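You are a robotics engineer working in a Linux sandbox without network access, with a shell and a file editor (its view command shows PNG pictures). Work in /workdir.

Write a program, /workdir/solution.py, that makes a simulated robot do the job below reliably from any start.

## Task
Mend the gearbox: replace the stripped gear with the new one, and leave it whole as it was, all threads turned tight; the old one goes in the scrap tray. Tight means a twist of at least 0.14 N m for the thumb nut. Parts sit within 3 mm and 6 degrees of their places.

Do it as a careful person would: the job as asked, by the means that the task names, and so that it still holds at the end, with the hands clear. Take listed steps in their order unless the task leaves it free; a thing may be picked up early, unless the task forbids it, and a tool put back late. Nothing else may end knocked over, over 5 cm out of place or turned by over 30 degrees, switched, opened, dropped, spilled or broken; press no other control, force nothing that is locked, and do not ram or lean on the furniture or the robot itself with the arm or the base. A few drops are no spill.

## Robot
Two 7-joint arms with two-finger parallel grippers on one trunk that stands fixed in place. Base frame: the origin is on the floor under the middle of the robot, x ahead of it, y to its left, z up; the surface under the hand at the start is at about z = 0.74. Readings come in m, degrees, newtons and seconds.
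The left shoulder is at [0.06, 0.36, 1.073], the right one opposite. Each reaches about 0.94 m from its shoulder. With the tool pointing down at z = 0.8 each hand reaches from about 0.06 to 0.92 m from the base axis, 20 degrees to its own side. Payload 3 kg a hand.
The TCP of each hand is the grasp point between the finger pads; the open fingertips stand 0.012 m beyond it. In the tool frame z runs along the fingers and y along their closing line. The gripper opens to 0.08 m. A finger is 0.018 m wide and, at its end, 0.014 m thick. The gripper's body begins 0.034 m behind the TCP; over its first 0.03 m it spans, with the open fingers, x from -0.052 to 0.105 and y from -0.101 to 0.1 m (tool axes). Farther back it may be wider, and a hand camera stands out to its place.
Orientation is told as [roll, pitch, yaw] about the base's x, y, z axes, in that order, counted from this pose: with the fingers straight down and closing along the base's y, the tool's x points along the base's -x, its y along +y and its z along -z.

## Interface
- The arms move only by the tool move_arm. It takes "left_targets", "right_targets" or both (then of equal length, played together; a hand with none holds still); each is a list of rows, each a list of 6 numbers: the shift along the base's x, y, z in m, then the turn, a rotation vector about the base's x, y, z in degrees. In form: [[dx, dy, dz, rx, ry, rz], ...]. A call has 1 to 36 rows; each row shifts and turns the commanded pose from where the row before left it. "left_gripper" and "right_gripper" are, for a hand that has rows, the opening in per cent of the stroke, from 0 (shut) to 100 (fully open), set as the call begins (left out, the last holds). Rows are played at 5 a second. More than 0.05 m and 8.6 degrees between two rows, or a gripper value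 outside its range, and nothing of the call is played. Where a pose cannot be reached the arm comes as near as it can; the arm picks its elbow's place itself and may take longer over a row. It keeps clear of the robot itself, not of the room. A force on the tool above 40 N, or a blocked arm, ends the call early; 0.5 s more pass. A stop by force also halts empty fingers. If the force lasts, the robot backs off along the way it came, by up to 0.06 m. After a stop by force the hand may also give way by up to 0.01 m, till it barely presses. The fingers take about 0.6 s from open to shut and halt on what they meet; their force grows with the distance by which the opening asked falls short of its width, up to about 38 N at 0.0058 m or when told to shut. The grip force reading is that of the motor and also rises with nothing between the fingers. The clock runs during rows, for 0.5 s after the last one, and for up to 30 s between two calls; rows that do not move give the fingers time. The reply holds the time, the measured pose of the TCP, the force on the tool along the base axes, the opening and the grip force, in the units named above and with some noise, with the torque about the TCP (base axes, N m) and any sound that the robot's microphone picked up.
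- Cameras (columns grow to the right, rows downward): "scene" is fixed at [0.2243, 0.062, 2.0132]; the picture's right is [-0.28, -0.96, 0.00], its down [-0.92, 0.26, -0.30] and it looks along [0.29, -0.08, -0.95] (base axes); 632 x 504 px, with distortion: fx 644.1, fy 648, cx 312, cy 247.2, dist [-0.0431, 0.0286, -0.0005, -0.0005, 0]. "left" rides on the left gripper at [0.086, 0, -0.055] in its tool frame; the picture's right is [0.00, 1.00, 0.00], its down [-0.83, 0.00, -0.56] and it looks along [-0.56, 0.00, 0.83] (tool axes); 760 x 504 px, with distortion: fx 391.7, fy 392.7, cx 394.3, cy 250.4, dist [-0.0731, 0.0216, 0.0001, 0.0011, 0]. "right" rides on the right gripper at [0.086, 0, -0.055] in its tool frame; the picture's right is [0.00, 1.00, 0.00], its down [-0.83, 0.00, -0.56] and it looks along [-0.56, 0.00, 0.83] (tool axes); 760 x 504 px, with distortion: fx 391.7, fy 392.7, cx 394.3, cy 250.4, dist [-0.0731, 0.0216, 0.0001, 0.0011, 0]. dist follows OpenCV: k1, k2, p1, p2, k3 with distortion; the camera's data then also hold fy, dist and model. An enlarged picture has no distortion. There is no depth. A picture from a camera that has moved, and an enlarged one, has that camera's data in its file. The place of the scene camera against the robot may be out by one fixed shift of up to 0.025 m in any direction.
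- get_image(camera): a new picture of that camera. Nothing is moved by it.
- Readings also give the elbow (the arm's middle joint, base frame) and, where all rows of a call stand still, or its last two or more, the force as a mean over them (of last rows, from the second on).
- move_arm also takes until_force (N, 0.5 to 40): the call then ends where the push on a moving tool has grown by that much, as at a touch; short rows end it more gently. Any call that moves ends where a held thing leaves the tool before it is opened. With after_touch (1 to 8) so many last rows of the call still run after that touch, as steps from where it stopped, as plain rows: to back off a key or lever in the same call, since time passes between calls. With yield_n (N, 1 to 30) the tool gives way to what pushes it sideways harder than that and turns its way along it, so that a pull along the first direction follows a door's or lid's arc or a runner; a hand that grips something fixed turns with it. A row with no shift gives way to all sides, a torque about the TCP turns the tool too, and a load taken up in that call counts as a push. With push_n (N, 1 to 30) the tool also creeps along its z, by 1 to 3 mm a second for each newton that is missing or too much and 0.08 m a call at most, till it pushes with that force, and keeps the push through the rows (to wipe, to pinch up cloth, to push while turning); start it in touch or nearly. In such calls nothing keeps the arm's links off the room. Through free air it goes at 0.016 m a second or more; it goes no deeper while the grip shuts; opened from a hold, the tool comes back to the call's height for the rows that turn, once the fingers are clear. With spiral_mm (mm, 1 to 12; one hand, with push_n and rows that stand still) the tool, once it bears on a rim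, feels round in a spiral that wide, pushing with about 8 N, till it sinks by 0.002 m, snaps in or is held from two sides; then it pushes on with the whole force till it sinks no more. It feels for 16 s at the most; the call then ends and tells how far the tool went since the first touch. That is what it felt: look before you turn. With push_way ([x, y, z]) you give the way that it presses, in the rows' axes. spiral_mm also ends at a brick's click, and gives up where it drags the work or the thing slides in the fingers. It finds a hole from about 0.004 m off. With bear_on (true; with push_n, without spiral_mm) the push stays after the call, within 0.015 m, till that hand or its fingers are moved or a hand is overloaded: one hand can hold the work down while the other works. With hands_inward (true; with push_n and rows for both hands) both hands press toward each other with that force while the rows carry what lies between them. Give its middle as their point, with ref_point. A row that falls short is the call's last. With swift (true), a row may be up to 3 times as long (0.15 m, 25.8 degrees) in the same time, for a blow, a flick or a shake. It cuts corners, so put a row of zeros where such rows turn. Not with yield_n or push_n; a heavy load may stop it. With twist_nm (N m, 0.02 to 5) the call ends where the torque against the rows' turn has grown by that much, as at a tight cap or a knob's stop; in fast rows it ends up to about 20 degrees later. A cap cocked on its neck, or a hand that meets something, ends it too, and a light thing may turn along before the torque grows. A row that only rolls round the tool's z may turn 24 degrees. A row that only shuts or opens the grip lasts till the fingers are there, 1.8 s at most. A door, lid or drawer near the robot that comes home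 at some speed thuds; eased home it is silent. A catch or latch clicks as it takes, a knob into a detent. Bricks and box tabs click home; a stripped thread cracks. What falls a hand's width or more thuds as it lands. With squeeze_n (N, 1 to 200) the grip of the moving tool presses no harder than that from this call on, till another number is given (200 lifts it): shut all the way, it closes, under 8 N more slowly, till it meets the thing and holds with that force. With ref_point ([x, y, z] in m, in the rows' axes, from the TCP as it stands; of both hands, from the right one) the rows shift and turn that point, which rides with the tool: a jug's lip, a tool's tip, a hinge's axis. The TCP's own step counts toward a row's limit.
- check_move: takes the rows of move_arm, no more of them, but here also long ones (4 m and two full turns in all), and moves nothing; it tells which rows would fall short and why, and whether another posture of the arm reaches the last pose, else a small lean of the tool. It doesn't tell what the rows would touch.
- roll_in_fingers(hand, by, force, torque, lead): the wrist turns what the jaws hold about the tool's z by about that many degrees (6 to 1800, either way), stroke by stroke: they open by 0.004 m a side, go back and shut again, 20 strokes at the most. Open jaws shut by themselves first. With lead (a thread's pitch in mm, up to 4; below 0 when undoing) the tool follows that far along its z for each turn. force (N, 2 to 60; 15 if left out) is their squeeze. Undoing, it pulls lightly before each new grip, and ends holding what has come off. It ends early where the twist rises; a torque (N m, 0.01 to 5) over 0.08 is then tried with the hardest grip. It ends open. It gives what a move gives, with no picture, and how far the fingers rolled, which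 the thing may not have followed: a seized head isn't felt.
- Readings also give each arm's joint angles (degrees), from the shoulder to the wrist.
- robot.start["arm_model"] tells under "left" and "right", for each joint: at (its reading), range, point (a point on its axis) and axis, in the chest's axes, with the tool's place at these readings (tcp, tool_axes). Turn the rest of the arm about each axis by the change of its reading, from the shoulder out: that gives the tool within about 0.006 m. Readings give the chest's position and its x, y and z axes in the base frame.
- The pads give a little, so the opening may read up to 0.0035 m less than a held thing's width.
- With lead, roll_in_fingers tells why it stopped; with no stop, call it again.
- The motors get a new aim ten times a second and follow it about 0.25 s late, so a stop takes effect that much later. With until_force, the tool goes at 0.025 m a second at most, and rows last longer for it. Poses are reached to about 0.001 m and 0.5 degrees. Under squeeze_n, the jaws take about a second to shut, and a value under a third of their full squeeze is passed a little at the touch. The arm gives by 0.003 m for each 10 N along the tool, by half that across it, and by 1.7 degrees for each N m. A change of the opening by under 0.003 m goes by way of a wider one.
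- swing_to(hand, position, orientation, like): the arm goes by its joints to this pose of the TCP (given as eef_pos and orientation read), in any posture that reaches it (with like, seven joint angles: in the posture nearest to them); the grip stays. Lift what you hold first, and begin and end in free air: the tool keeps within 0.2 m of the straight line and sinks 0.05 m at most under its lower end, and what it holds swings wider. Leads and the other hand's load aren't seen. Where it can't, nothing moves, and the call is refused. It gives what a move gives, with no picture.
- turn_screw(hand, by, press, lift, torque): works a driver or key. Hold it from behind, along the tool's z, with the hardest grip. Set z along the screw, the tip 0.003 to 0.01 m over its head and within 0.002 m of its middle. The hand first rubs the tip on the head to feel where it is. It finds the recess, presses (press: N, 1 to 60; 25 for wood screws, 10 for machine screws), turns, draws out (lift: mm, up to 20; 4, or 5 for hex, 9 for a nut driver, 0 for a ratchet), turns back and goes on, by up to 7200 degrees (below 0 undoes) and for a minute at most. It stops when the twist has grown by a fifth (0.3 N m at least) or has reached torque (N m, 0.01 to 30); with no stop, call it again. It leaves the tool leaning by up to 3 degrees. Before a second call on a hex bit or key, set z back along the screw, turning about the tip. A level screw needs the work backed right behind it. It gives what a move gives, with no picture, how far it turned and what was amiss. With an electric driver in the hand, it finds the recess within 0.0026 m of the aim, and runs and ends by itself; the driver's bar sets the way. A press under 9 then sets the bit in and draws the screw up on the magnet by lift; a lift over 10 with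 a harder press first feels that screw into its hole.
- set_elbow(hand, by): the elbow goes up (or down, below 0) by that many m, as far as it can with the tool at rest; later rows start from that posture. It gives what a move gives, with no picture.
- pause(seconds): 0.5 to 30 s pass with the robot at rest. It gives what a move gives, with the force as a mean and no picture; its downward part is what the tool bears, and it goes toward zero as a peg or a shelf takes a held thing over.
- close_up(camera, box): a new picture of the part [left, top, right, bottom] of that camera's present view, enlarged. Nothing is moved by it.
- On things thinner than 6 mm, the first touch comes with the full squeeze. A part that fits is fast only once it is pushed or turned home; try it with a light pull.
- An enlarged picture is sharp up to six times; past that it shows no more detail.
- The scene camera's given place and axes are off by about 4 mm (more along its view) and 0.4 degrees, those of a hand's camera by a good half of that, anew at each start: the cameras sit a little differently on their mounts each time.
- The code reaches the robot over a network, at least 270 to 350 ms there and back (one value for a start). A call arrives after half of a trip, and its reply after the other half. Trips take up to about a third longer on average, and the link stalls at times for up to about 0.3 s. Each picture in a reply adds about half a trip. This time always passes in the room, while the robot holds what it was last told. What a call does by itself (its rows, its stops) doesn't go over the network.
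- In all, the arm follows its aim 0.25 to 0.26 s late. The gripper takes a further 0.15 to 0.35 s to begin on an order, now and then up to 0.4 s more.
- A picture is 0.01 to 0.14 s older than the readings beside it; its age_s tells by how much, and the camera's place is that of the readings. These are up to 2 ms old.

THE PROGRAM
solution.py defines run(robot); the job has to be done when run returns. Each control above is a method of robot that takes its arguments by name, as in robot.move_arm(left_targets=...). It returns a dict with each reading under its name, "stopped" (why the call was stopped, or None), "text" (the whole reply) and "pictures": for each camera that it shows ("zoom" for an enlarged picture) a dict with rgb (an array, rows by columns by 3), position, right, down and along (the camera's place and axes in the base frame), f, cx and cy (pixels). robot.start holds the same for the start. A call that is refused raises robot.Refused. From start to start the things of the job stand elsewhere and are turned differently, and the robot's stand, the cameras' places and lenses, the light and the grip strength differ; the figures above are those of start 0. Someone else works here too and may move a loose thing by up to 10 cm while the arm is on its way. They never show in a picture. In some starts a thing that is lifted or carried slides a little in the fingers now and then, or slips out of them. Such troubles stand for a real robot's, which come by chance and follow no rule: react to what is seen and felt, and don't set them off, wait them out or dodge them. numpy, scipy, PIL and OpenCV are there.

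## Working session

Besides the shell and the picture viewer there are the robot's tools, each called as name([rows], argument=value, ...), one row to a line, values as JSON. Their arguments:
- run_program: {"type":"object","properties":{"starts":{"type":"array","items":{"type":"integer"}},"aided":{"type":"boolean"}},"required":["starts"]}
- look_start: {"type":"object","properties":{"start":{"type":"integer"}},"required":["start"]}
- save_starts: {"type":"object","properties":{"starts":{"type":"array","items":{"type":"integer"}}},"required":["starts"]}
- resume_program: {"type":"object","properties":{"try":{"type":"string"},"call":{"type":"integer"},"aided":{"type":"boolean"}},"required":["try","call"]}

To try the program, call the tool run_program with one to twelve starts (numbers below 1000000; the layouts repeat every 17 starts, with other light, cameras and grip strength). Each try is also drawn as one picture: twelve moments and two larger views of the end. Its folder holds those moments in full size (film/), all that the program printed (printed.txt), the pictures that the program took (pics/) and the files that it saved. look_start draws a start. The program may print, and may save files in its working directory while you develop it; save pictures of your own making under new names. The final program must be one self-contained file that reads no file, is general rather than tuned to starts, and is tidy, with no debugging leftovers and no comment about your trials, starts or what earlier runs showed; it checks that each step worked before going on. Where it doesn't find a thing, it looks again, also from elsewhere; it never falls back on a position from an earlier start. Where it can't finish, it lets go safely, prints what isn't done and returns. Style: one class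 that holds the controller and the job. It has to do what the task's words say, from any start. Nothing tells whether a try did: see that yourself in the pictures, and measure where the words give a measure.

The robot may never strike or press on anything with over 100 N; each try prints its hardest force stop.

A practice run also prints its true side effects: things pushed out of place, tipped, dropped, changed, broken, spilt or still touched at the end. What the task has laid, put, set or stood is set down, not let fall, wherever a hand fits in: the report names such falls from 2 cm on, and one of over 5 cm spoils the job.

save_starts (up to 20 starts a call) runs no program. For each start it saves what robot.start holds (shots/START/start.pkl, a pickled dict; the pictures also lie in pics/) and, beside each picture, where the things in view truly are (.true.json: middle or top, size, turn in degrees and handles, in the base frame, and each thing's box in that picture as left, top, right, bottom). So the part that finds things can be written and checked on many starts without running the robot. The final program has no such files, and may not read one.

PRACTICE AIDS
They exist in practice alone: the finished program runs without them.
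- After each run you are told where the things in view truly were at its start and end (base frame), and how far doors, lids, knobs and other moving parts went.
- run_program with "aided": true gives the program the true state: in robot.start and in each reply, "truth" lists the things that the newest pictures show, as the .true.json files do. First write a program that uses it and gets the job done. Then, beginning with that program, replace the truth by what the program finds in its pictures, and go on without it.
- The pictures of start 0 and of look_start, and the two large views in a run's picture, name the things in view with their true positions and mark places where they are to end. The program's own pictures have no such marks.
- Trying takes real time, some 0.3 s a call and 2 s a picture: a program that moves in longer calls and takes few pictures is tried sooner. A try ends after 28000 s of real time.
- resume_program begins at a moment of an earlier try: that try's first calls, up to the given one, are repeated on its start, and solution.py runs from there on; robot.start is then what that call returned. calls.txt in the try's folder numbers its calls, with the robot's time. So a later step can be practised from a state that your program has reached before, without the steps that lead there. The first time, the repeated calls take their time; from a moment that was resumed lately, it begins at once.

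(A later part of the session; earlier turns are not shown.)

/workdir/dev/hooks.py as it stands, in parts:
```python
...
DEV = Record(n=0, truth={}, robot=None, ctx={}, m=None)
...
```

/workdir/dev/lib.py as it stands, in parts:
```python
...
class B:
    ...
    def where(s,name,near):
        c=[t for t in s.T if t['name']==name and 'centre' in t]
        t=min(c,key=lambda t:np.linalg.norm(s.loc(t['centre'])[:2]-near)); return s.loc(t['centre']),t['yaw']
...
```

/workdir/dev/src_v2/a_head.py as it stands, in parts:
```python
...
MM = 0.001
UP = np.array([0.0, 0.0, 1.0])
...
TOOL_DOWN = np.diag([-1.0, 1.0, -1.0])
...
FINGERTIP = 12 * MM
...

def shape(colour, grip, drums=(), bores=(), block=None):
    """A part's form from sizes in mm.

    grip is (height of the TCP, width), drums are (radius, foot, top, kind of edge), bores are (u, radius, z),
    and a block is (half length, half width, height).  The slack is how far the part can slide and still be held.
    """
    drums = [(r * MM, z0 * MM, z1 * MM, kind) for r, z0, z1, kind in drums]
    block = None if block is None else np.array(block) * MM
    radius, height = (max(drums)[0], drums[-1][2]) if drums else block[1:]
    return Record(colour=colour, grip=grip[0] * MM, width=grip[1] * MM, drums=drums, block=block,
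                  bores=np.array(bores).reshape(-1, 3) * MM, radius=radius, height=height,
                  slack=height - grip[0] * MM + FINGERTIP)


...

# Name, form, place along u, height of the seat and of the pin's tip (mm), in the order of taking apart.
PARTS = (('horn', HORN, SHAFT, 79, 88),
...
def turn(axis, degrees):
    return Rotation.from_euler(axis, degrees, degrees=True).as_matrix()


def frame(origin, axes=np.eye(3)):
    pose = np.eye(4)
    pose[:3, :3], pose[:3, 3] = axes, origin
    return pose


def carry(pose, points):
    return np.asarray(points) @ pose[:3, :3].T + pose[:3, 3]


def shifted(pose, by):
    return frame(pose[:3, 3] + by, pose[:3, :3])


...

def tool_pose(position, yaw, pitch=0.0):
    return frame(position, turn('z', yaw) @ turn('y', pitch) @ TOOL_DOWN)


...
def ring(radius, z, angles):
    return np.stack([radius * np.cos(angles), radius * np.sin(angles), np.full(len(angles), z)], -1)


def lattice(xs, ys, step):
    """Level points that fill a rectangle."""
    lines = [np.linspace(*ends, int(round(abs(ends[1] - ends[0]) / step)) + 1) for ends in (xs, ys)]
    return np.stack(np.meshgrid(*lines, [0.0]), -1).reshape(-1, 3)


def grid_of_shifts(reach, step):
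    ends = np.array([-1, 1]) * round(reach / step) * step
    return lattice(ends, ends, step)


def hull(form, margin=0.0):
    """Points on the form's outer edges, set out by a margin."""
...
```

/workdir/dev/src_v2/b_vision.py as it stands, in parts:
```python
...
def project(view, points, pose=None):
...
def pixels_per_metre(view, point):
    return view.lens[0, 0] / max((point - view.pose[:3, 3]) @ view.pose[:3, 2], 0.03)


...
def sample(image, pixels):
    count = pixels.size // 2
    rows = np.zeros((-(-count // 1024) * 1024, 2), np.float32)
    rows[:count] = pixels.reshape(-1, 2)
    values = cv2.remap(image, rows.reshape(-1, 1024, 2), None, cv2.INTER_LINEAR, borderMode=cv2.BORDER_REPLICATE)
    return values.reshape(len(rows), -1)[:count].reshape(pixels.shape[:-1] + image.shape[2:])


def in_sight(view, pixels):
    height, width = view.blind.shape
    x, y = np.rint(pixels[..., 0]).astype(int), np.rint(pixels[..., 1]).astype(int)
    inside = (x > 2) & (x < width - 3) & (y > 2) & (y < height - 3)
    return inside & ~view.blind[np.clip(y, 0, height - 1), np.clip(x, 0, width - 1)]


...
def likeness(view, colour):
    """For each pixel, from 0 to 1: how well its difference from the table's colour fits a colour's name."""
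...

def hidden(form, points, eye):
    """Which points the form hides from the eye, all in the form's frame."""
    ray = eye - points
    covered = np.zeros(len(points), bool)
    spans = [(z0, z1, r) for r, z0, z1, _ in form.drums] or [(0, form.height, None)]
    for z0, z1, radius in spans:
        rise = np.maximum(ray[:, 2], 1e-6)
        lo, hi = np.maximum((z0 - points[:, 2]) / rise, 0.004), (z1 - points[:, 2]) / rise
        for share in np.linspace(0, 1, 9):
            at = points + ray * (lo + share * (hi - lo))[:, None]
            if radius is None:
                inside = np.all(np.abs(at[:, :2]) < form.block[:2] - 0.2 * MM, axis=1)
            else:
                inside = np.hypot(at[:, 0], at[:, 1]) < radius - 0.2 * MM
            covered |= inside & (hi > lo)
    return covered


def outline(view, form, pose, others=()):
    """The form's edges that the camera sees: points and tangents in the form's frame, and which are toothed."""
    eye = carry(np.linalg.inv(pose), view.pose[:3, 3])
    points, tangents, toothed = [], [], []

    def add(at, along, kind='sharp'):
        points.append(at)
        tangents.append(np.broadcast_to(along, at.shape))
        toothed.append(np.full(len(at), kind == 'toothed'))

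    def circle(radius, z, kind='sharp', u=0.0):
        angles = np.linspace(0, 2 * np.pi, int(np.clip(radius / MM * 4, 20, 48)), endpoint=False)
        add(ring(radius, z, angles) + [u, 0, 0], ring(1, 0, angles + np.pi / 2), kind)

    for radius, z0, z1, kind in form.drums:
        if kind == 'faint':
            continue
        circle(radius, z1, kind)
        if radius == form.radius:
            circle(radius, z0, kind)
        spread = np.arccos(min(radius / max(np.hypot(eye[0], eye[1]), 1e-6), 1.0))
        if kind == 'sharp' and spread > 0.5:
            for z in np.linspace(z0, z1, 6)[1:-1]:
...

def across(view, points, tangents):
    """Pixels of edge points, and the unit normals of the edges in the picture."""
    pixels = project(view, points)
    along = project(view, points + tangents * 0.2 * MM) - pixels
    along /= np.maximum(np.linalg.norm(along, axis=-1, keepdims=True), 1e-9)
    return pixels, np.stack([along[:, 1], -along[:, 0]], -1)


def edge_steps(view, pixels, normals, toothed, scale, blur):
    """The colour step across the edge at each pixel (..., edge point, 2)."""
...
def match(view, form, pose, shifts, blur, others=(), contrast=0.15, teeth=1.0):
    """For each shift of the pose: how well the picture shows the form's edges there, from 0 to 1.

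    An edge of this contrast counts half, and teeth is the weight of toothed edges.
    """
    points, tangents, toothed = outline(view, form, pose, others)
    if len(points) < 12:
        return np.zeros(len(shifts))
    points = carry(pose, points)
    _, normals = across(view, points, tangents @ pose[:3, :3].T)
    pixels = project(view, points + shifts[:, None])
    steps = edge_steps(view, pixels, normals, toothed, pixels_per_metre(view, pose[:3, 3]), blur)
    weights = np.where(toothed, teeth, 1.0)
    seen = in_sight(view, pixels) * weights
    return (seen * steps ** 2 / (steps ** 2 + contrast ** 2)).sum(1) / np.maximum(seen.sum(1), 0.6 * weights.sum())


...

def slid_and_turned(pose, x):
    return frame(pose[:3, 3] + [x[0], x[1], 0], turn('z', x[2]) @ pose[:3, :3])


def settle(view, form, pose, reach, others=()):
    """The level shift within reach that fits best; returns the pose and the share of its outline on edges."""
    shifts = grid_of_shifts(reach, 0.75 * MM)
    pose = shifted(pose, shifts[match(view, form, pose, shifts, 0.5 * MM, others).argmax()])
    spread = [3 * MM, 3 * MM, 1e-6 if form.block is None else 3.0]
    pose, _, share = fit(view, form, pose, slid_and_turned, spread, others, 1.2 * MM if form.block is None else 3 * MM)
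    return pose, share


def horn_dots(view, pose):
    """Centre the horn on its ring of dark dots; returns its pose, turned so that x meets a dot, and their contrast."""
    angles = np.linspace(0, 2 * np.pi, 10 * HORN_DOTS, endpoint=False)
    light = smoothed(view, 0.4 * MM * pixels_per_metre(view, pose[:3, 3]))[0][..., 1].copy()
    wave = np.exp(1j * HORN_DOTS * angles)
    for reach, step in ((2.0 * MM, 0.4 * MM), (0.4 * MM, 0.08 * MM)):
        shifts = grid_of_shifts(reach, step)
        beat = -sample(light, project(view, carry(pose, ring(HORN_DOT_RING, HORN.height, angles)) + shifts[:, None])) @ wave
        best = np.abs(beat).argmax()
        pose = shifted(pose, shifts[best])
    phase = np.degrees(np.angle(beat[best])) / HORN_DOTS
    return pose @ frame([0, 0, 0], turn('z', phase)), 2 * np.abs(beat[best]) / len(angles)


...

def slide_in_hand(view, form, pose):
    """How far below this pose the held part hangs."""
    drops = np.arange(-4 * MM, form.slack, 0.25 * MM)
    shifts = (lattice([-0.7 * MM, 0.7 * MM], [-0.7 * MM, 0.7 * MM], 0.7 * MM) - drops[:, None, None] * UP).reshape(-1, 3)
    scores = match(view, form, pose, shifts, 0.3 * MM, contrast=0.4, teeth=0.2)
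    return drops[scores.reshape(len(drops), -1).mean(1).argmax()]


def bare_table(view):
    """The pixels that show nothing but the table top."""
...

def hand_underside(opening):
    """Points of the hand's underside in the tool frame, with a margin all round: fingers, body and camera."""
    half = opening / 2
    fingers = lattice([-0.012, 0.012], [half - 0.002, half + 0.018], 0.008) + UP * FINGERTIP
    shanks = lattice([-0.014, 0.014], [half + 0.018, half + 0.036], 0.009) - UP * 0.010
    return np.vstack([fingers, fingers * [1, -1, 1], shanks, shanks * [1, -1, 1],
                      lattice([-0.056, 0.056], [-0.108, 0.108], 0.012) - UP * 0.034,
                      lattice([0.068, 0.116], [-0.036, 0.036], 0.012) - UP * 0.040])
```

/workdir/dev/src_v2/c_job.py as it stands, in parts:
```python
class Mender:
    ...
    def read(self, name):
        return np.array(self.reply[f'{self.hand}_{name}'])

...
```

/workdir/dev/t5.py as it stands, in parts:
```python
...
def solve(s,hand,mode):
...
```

View /workdir/pics/m.png

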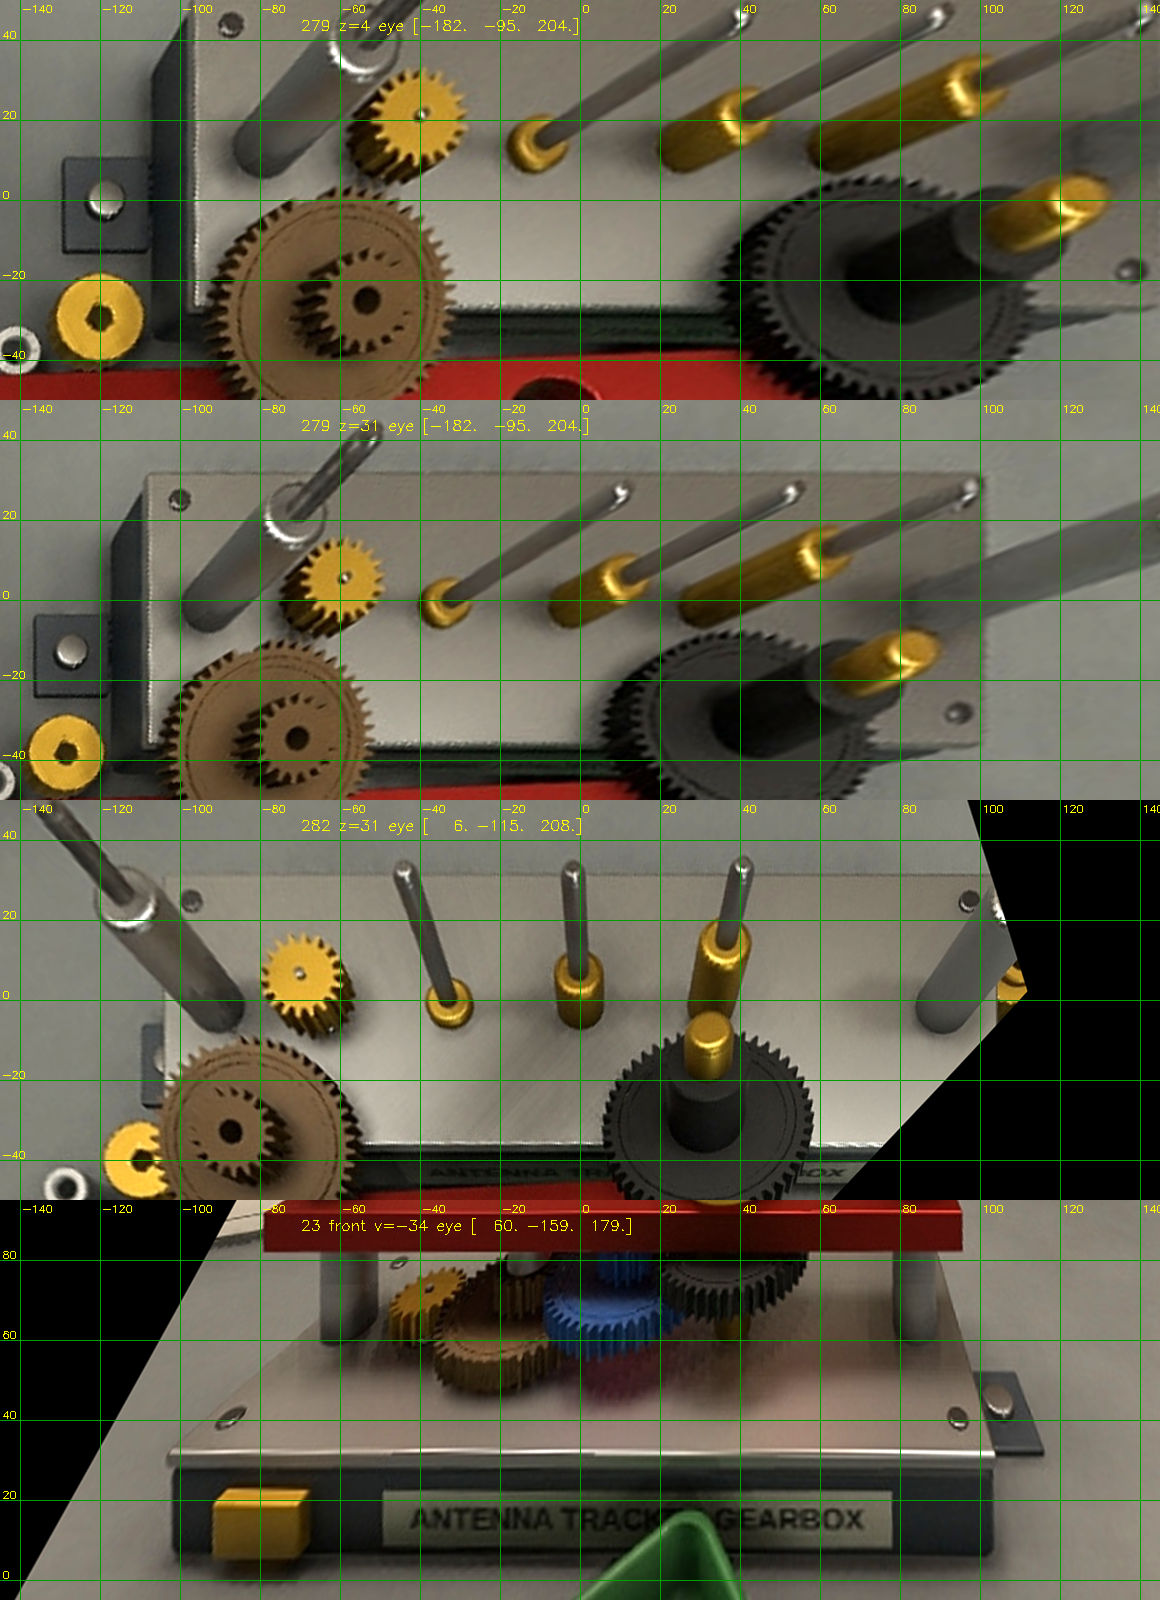

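```bash
cd /workdir && python - <<'E'
import re
s=open('src/a_head.py').read()
a=s.index('def shape('); b=s.index('# Name, form, place along u')
s=s[:a]+'''def shape(colour, drums=(), bores=(), block=None, grip=(0, 0), press=(0, 0)):
    """A thing's form from sizes in mm.

    Drums are (radius, foot, top, kind of edge), bores are (u, radius, z), and a block is (half length, half width,
    height).  A part is gripped at grip (height of the TCP, width) and pressed home at press (height, opening).
    The slack is how far it can slide and still be held, and the middle is that of its widest piece.
    """
    drums = [(r * MM, z0 * MM, z1 * MM, kind) for r, z0, z1, kind in drums]
    block = None if block is None else np.array(block) * MM
    radius, foot, top = max(drums)[:3] if drums else (block[1], 0.0, block[2])
    height = drums[-1][2] if drums else top
    return Record(colour=colour, drums=drums, bores=np.array(bores).reshape(-1, 3) * MM, block=block,
                  grip=grip[0] * MM, width=grip[1] * MM, press=np.array(press) * MM, radius=radius, height=height,
                  middle=UP * (foot + top) / 2, slack=height - grip[0] * MM + FINGERTIP)


DISC, PINION = (23.1, 0, 8, 'toothed'), (7.9, 8, 18, 'faint')
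HORN = shape('yellow', [(16.4, 0, 13, 'sharp')], [(0, 5.2, 0)], grip=(14, 33.3), press=(13, 2))
NUT = shape('yellow', [(7, 0, 2.5, 'sharp'), (10.5, 2.5, 11.6, 'sharp')], [(0, 2.7, 0), (0, 2.7, 11.6)],
            grip=(15.5, 20.6), press=(11.6, 2))
BRIDGE = shape('red', block=(104, 15, 12), grip=(14, 29.8), press=(12, 8),
               bores=[(-91.9, 2.8, 12), (-32.9, 2.8, 12), (0, 2.8, 12), (32.9, 9.5, 12), (91.9, 2.8, 12)])
OUTPUT_GEAR = shape('black', [DISC, (8.5, 8, 26, 'sharp'), (5, 26, 36, 'sharp')], grip=(23, 16.7), press=(36, 2))
BLUE_GEAR = shape('blue', [DISC, PINION, (5.5, 18, 21, 'faint')], [(0, 2.8, 0), (0, 2.8, 21)],
                  grip=(22.2, 16.5), press=(19.5, 11))
SLEEVE = shape('grey', [(6, 0, 12.4, 'sharp')], [(0, 3.2, 0), (0, 3.2, 12.4)], grip=(14, 11.6), press=(12.4, 9))
OLD_GEAR = shape('brown', [DISC, PINION], [(0, 2.8, 0), (0, 2.8, 18)], grip=(22.2, 16.5))
NEW_GEAR = shape('white', [DISC, PINION], [(0, 2.8, 0), (0, 2.8, 18)], grip=(22.2, 16.5), press=(18, 11))

# What stays on the gearbox, and the pieces of the tray: form, u and v (mm).
FIXTURES = [(shape(None, block=(105, 34, 29)), 0, 0), (shape(None, block=(129, 12, 5)), 0, 0),
            (shape('yellow', block=(11, 5, 23)), -78, -36), (shape('yellow', [(10, 29, 41, 'toothed')]), -65, 0),
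            *[(shape(None, [(7, 29, 64, 'sharp'), (2.5, 64, 85, 'sharp')]), u, 0) for u in (-91.9, 91.9)],
            *[(shape('yellow', [(6, 29, top, 'sharp')]), u, 0) for u, top in ((-32.9, 32), (0, 42), (32.9, 52))],
            *[(shape(None, [(2.5, 29, 72, 'sharp')]), u, 0) for u in (-32.9, 0, 32.9)]]
TRAY_PIECES = [(shape('green', block=(54, 42, 4)), 0, 0),
               *[(shape('green', block=(54, 2.5, 22)), 0, v) for v in (-41, 41)],
               *[(shape('green', block=(2.5, 42, 22)), u, 0) for u in (-53, 53)]]

'''+s[b:]
s=s.replace('''def tool_pose(position, yaw, pitch=0.0):
    return frame(position, turn('z', yaw) @ turn('y', pitch) @ TOOL_DOWN)
''','''def tool_pose(position, yaw, pitch=0.0, roll=0.0):
    """Fingers down but for a pitch about their closing line, which lifts the camera, and a roll of that line."""
    return frame(position, turn('ZXY', [yaw, roll, pitch]) @ TOOL_DOWN)


def tilt(pose):
    """The angle between a frame's z axis and the vertical, in degrees."""
    return np.degrees(np.arccos(np.clip(pose[2, 2], -1, 1)))


def about_middle(form, middle, axes):
    """The pose of a form with these axes and its middle here."""
    return frame(middle - axes @ form.middle, axes)
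''')
open('src/a_head.py','w').write(s)

s=open('src/b_vision.py').read()
a=s.index('def hidden('); b=s.index('def across(')
s=s[:a]+'''def hidden(form, points, eye):
    """Which points the form hides from the eye, all in the form's frame."""
    ray = eye - points + 1e-9

    def passage(axis, low, high):
        ends = (np.array([[low], [high]]) - points[:, axis]) / ray[:, axis]
        return np.maximum(ends.min(0), 0.004), ends.max(0)

    if form.block is not None:
        length, width = form.block[:2] - 0.2 * MM
        spans = np.array([passage(0, -length, length), passage(1, -width, width), passage(2, 0, form.height)])
        return spans[:, 0].max(0) < spans[:, 1].min(0)
    covered = np.zeros(len(points), bool)
    nearest = -(points * ray)[:, :2].sum(1) / (ray * ray)[:, :2].sum(1)
    for radius, z0, z1, _ in form.drums:
        enter, leave = passage(2, z0, z1)
        at = points + ray * np.clip(nearest, enter, leave)[:, None]
        covered |= (enter < leave) & (np.hypot(at[:, 0], at[:, 1]) < radius - 0.2 * MM)
    return covered


def outline(view, form, pose, others=()):
    """The form's edges that the camera sees: points and tangents in the form's frame, and which are toothed.

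    A faint edge counts only where it stands out against something else.  The others are (form, pose) in the way.
    """
    eye = carry(np.linalg.inv(pose), view.pose[:3, 3])
    points, tangents, kinds = [], [], []

    def add(at, along, kind='sharp'):
        points.append(at)
        tangents.append(np.broadcast_to(along, at.shape))
        kinds.append(np.full(len(at), kind))

    def circle(radius, z, kind='sharp', u=0.0):
        angles = np.linspace(0, 2 * np.pi, int(np.clip(radius / MM * 4, 20, 48)), endpoint=False)
        add(ring(radius, z, angles) + [u, 0, 0], ring(1, 0, angles + np.pi / 2), kind)

    for radius, z0, z1, kind in form.drums:
        for z in (z0, z1):
            if not any(wider > radius and foot <= z <= top for wider, foot, top, _ in form.drums):
                circle(radius, z, kind)
        spread = np.arccos(min(radius / max(np.hypot(eye[0], eye[1]), 1e-6), 1.0))
        if kind != 'toothed' and spread > 0.5 and z1 - z0 > 4 * MM:
            for z in np.linspace(z0, z1, 6)[1:-1]:
                add(ring(radius, z, np.arctan2(eye[1], eye[0]) + np.array([-spread, spread])), UP, kind)
    for u, radius, z in form.bores:
        circle(radius, z, u=u)
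    if form.block is not None:
        length, width, height = form.block
        for side in (-1, 1):
            for z in (0, height):
                add(np.linspace([-length, side * width, z], [length, side * width, z], 34)[1:-1], [1.0, 0, 0])
                add(np.linspace([side * length, -width, z], [side * length, width, z], 14)[1:-1], [0, 1.0, 0])
    points, tangents, kinds = np.vstack(points), np.vstack(tangents), np.concatenate(kinds)
    keep = ~hidden(form, points, eye) & ~((kinds == 'faint') & hidden(form, points, 2 * points - eye))
    for other, at in others:
        inverse = np.linalg.inv(at)
        keep &= ~hidden(other, carry(inverse @ pose, points), carry(inverse, view.pose[:3, 3]))
    return points[keep], tangents[keep], kinds[keep] == 'toothed'


'''+s[b:]
a=s.index('    pixels = project(view, points + shifts[:, None])'); b=s.index('def slid_and_turned')
s=s[:a]+'''    weights, scores = np.where(toothed, teeth, 1.0), []
    for first in range(0, len(shifts), 2000):
        pixels = project(view, points + shifts[first:first + 2000, None])
        steps = edge_steps(view, pixels, normals, toothed, pixels_per_metre(view, pose[:3, 3]), blur)
        seen = in_sight(view, pixels) * weights
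        scores.append((seen * steps ** 2 / (steps ** 2 + contrast ** 2)).sum(1) / np.maximum(seen.sum(1), 0.6 * weights.sum()))
    return np.concatenate(scores)


def nearest_edges(view, form, pose, nudged, reach, others):
    """A row for each point of the outline in sight.

    It holds the pixels to the nearest edge, that edge's weight, the pixels searched, and the pixels that the point
    goes toward the edge in each of the nudged poses.
    """
    points, tangents, toothed = outline(view, form, pose, others)
    pixels, normals = across(view, carry(pose, points), tangents @ pose[:3, :3].T)
    seen, scale = in_sight(view, pixels), pixels_per_metre(view, pose[:3, 3])
    if not seen.any():
        return np.zeros((0, 3 + len(nudged)))
    points, toothed, pixels, normals = points[seen], toothed[seen], pixels[seen], normals[seen]
    span = np.where(toothed, max(reach, 1.6 * MM), max(reach, 1.5 / scale)) * scale
    grid = np.linspace(-1, 1, 21)
    steps = edge_steps(view, pixels + grid[:, None, None] * (normals * span[:, None]), normals, toothed, scale, 0.25 * MM)
    peaks = (steps[1:-1] >= steps[:-2]) & (steps[1:-1] > steps[2:])
    merit = peaks * np.minimum(steps[1:-1], 0.4) * (1 - 0.6 * grid[1:-1, None] ** 2)
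    best, index = merit.argmax(0) + 1, np.arange(len(points))
    before, top, after = steps[best - 1, index], steps[best, index], steps[best + 1, index]
    offset = (grid[best] + 0.05 * np.clip((after - before) / (2 * top - before - after + 1e-9), -1, 1)) * span
    weight = (merit.max(0) > 0) * top ** 2 / (top ** 2 + 0.1 ** 2)
    return np.column_stack([offset, weight, span,
                            *[((project(view, carry(other, points)) - pixels) * normals).sum(1) for other in nudged]])


def fit(views, form, pose, spread, start, others=()):
    """Fit the outline to the pictures' edges, first within start of it.

    The form's middle is expected to shift, and its axes to turn (degrees), by the six values of spread or less.
    Returns the fitted pose and, for each point of its outline, how well it lies on an edge, from 0 to 1.
    """
    def moved(x):
        turned = Rotation.from_rotvec((x * spread)[3:], degrees=True).as_matrix() @ pose[:3, :3]
        return about_middle(form, carry(pose, form.middle) + (x * spread)[:3], turned)

    x = np.zeros(6)
    for reach in np.geomspace(start, 0.7 * MM, 5):
        nudged = [moved(x + nudge) for nudge in 0.01 * np.eye(6)]
        rows = np.vstack([nearest_edges(view, form, moved(x), nudged, reach, others) for view in views])
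        if len(rows) < 12:
            return pose, np.zeros(1)
        (offset, weight, span), slope, change = rows[:, :3].T, rows[:, 3:] * 100, np.zeros(6)
        for _ in range(4):
            miss = (offset - slope @ change) / (0.4 * span)
            trust = weight / (1 + miss ** 2) ** 2 / (0.8 * span) ** 2
            change = np.linalg.solve(slope.T @ (slope * trust[:, None]) + np.eye(6), slope.T @ (trust * offset) - x)
        x = x + change
    return moved(x), weight * (np.abs(offset - slope @ change) < 0.55 * span)


'''+s[s.index('def settle('):]
a=s.index('def settle('); b=s.index('def horn_dots')
s=s[:a]+'''def settle(view, form, pose, reach):
    """The level shift within reach that fits best; returns the pose and the share of its outline on edges."""
    shifts = grid_of_shifts(reach, 0.75 * MM)
    pose = shifted(pose, shifts[match(view, form, pose, shifts, 0.5 * MM).argmax()])
    yaw, start = (0.0, 1.2 * MM) if form.block is None else (3.0, 3 * MM)
    pose, support = fit([view], form, pose, np.array([3 * MM, 3 * MM, 0, 0, 0, yaw]), start)
    return pose, support.mean()


'''+s[b:]
a=s.index('def slide_in_hand')
s=s[:a]+'''def show_colour(view, form, others):
    """For each pixel: how well it could show the form, and neither the bare table nor a known thing of its colour."""
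    colours = likeness(view, form.colour) * ~cv2.erode(bare_table(view).astype(np.uint8), np.ones((3, 3))).astype(bool)
    unknown = np.ones(colours.shape, np.uint8)
    for other, at in others:
        if other.colour == form.colour:
            cv2.fillConvexPoly(unknown, cv2.convexHull(project(view, carry(at, hull(other, 1 * MM))).astype(np.int32)), 0)
    return colours * unknown


def blobs(views, colours, form, places):
    """For each place: how much the pictures show a patch of the form's colour and size there."""
    total, count = np.zeros(len(places)), np.zeros(len(places))
    for view, colour in zip(views, colours):
        size = form.radius * pixels_per_metre(view, places.mean(0))
        patch = cv2.GaussianBlur(colour, (0, 0), 0.45 * size) - 0.9 * cv2.GaussianBlur(colour, (0, 0), 1.4 * size)
        pixels = project(view, places)
        total += sample(patch, pixels) * in_sight(view, pixels)
        count += in_sight(view, pixels)
    return total / np.maximum(count, 1.5)


def attitudes(form, way):
    """Axes for every way that a round part can lie, or for a bar that points this way, with its top not down."""
    if form.block is not None:
        yaw, rise = np.degrees([np.arctan2(way[1], way[0]), np.arcsin(way[2])])
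        return [turn('ZYX', [yaw + half, -rise * (-1 if half else 1) + pitch, roll])
                for half in (0, 180) for pitch in (-4, 0, 4) for roll in range(-90, 91, 15)]
    return [turn('ZY', [yaw, slope]) for slope in range(0, 91 if form is SLEEVE else 181, 15)
            for yaw in np.linspace(0, 360, int(24 * np.sin(np.radians(slope))) + 1, endpoint=False)]


def fit_freely(views, form, middle, axes, others):
    """The best fits of a form with its middle near this place, from the likeliest of these axes."""
    shifts = grid_of_shifts(6 * MM, 1.5 * MM)
    poses = [about_middle(form, middle, each) for each in axes]
    scores = [sum(match(view, form, pose, shifts @ view.pose[:3, :3].T, 1.0 * MM).max() for view in views) for pose in poses]
    shifts = (shifts + np.linspace(-6, 6, 9)[:, None, None] * MM * UP).reshape(-1, 3)
    for index in np.argsort(scores)[::-1][:6]:
        for pose in (poses[index], about_middle(form, middle, axes[index] @ turn('x', 180))):
            if pose[2, 2] < -0.1 and form in (BRIDGE, SLEEVE):
                continue
            for steps in ([np.linspace(-0.03, 0.03, 31)[:, None] * pose[:3, 0]] if form is BRIDGE else []) + [shifts]:
                pose = shifted(pose, steps[sum(match(view, form, pose, steps, 0.8 * MM, others) for view in views).argmax()])
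            yield fit(views, form, pose, np.array([4 * MM] * 3 + [10.0] * 3), 2.5 * MM, others)


def find_fallen(views, form, places, others, could_lie):
    """The best fit of a part, however it lies, with its middle near one of the places; its pose and its merit."""
    colours = [show_colour(view, form, others) for view in views]
    scores, best, best_merit, most = blobs(views, colours, form, places), None, 0.0, 0.0
    least = max(0.5 * scores.max(), 0.08)
    for _ in range(1 if form is BRIDGE else 4):
        middle, way = places[scores.argmax()], None
        if scores.max() < least:
            break
        if form is BRIDGE:
            bar = places[(scores > 0.7 * scores.max()) & (np.linalg.norm(places - middle, axis=1) < 0.2)]
            middle, way = bar.mean(0), np.linalg.svd(bar - bar.mean(0), full_matrices=False)[2][0]
        scores[np.linalg.norm(places - middle, axis=1) < 1.2 * form.radius + 4 * MM] = 0
        near = [(other, at) for other, at in others if np.linalg.norm(carry(at, hull(other)) - middle, axis=1).min() < 0.06]
        for pose, support in fit_freely(views, form, middle, attitudes(form, way), others if form is BRIDGE else near):
            core = carry(pose, form.middle + 0.7 * (hull(form) - form.middle))
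            colour = np.sort([sample(colour, project(view, core)).mean() for view, colour in zip(views, colours)])[-2:].mean()
            evidence = colour * (support - 0.4).sum()
            dev_fit(form, middle, pose, support, colour, could_lie(pose))  #DEV
            if evidence > most and could_lie(pose):
                best, best_merit, most = pose, colour * support.mean(), evidence
    return best, best_merit


'''+s[a:]
a=s.index('def hand_underside')
s=s[:a]+'''def hand_surface(opening):
    """Points on the hand in the tool frame, with a small margin: fingers, body, what it carries, and wrist."""
    def sheet(xs, ys, z):
        return (lattice(xs, ys, 6.0) + UP * z) * MM

    half = opening / 2 / MM
    side = np.vstack([sheet([-9, 9], [half, half + 14], 12), sheet([-10, 10], [half, half + 16], 0),
                      sheet([-11, 11], [half + 16, half + 30], -18), sheet([-21, 21], [0, 103], -34),
                      *[sheet([x, x], [0, 104], z) for x, z in ((-26, -55), (26, -55), (-33, -85), (33, -85))],
                      sheet([-55, -28], [0, 19], -43), sheet([72, 100], [0, 19], -48), sheet([112, 112], [0, 19], -66)])
    angles = np.linspace(0, 2 * np.pi, 24, endpoint=False)
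    return np.vstack([side, side * [1, -1, 1], ring(0.05, -0.108, angles), ring(0.06, -0.17, angles), ring(0.06, -0.24, angles)])
'''
open('src/b_vision.py','w').write(s)
E
cat >> dev/v.py <<'E'
FITS=[]
def dev_fit(form,middle,pose,support,colour,ok): FITS.append((middle,pose,support,colour,ok))
E
```

```text
(no output)
```

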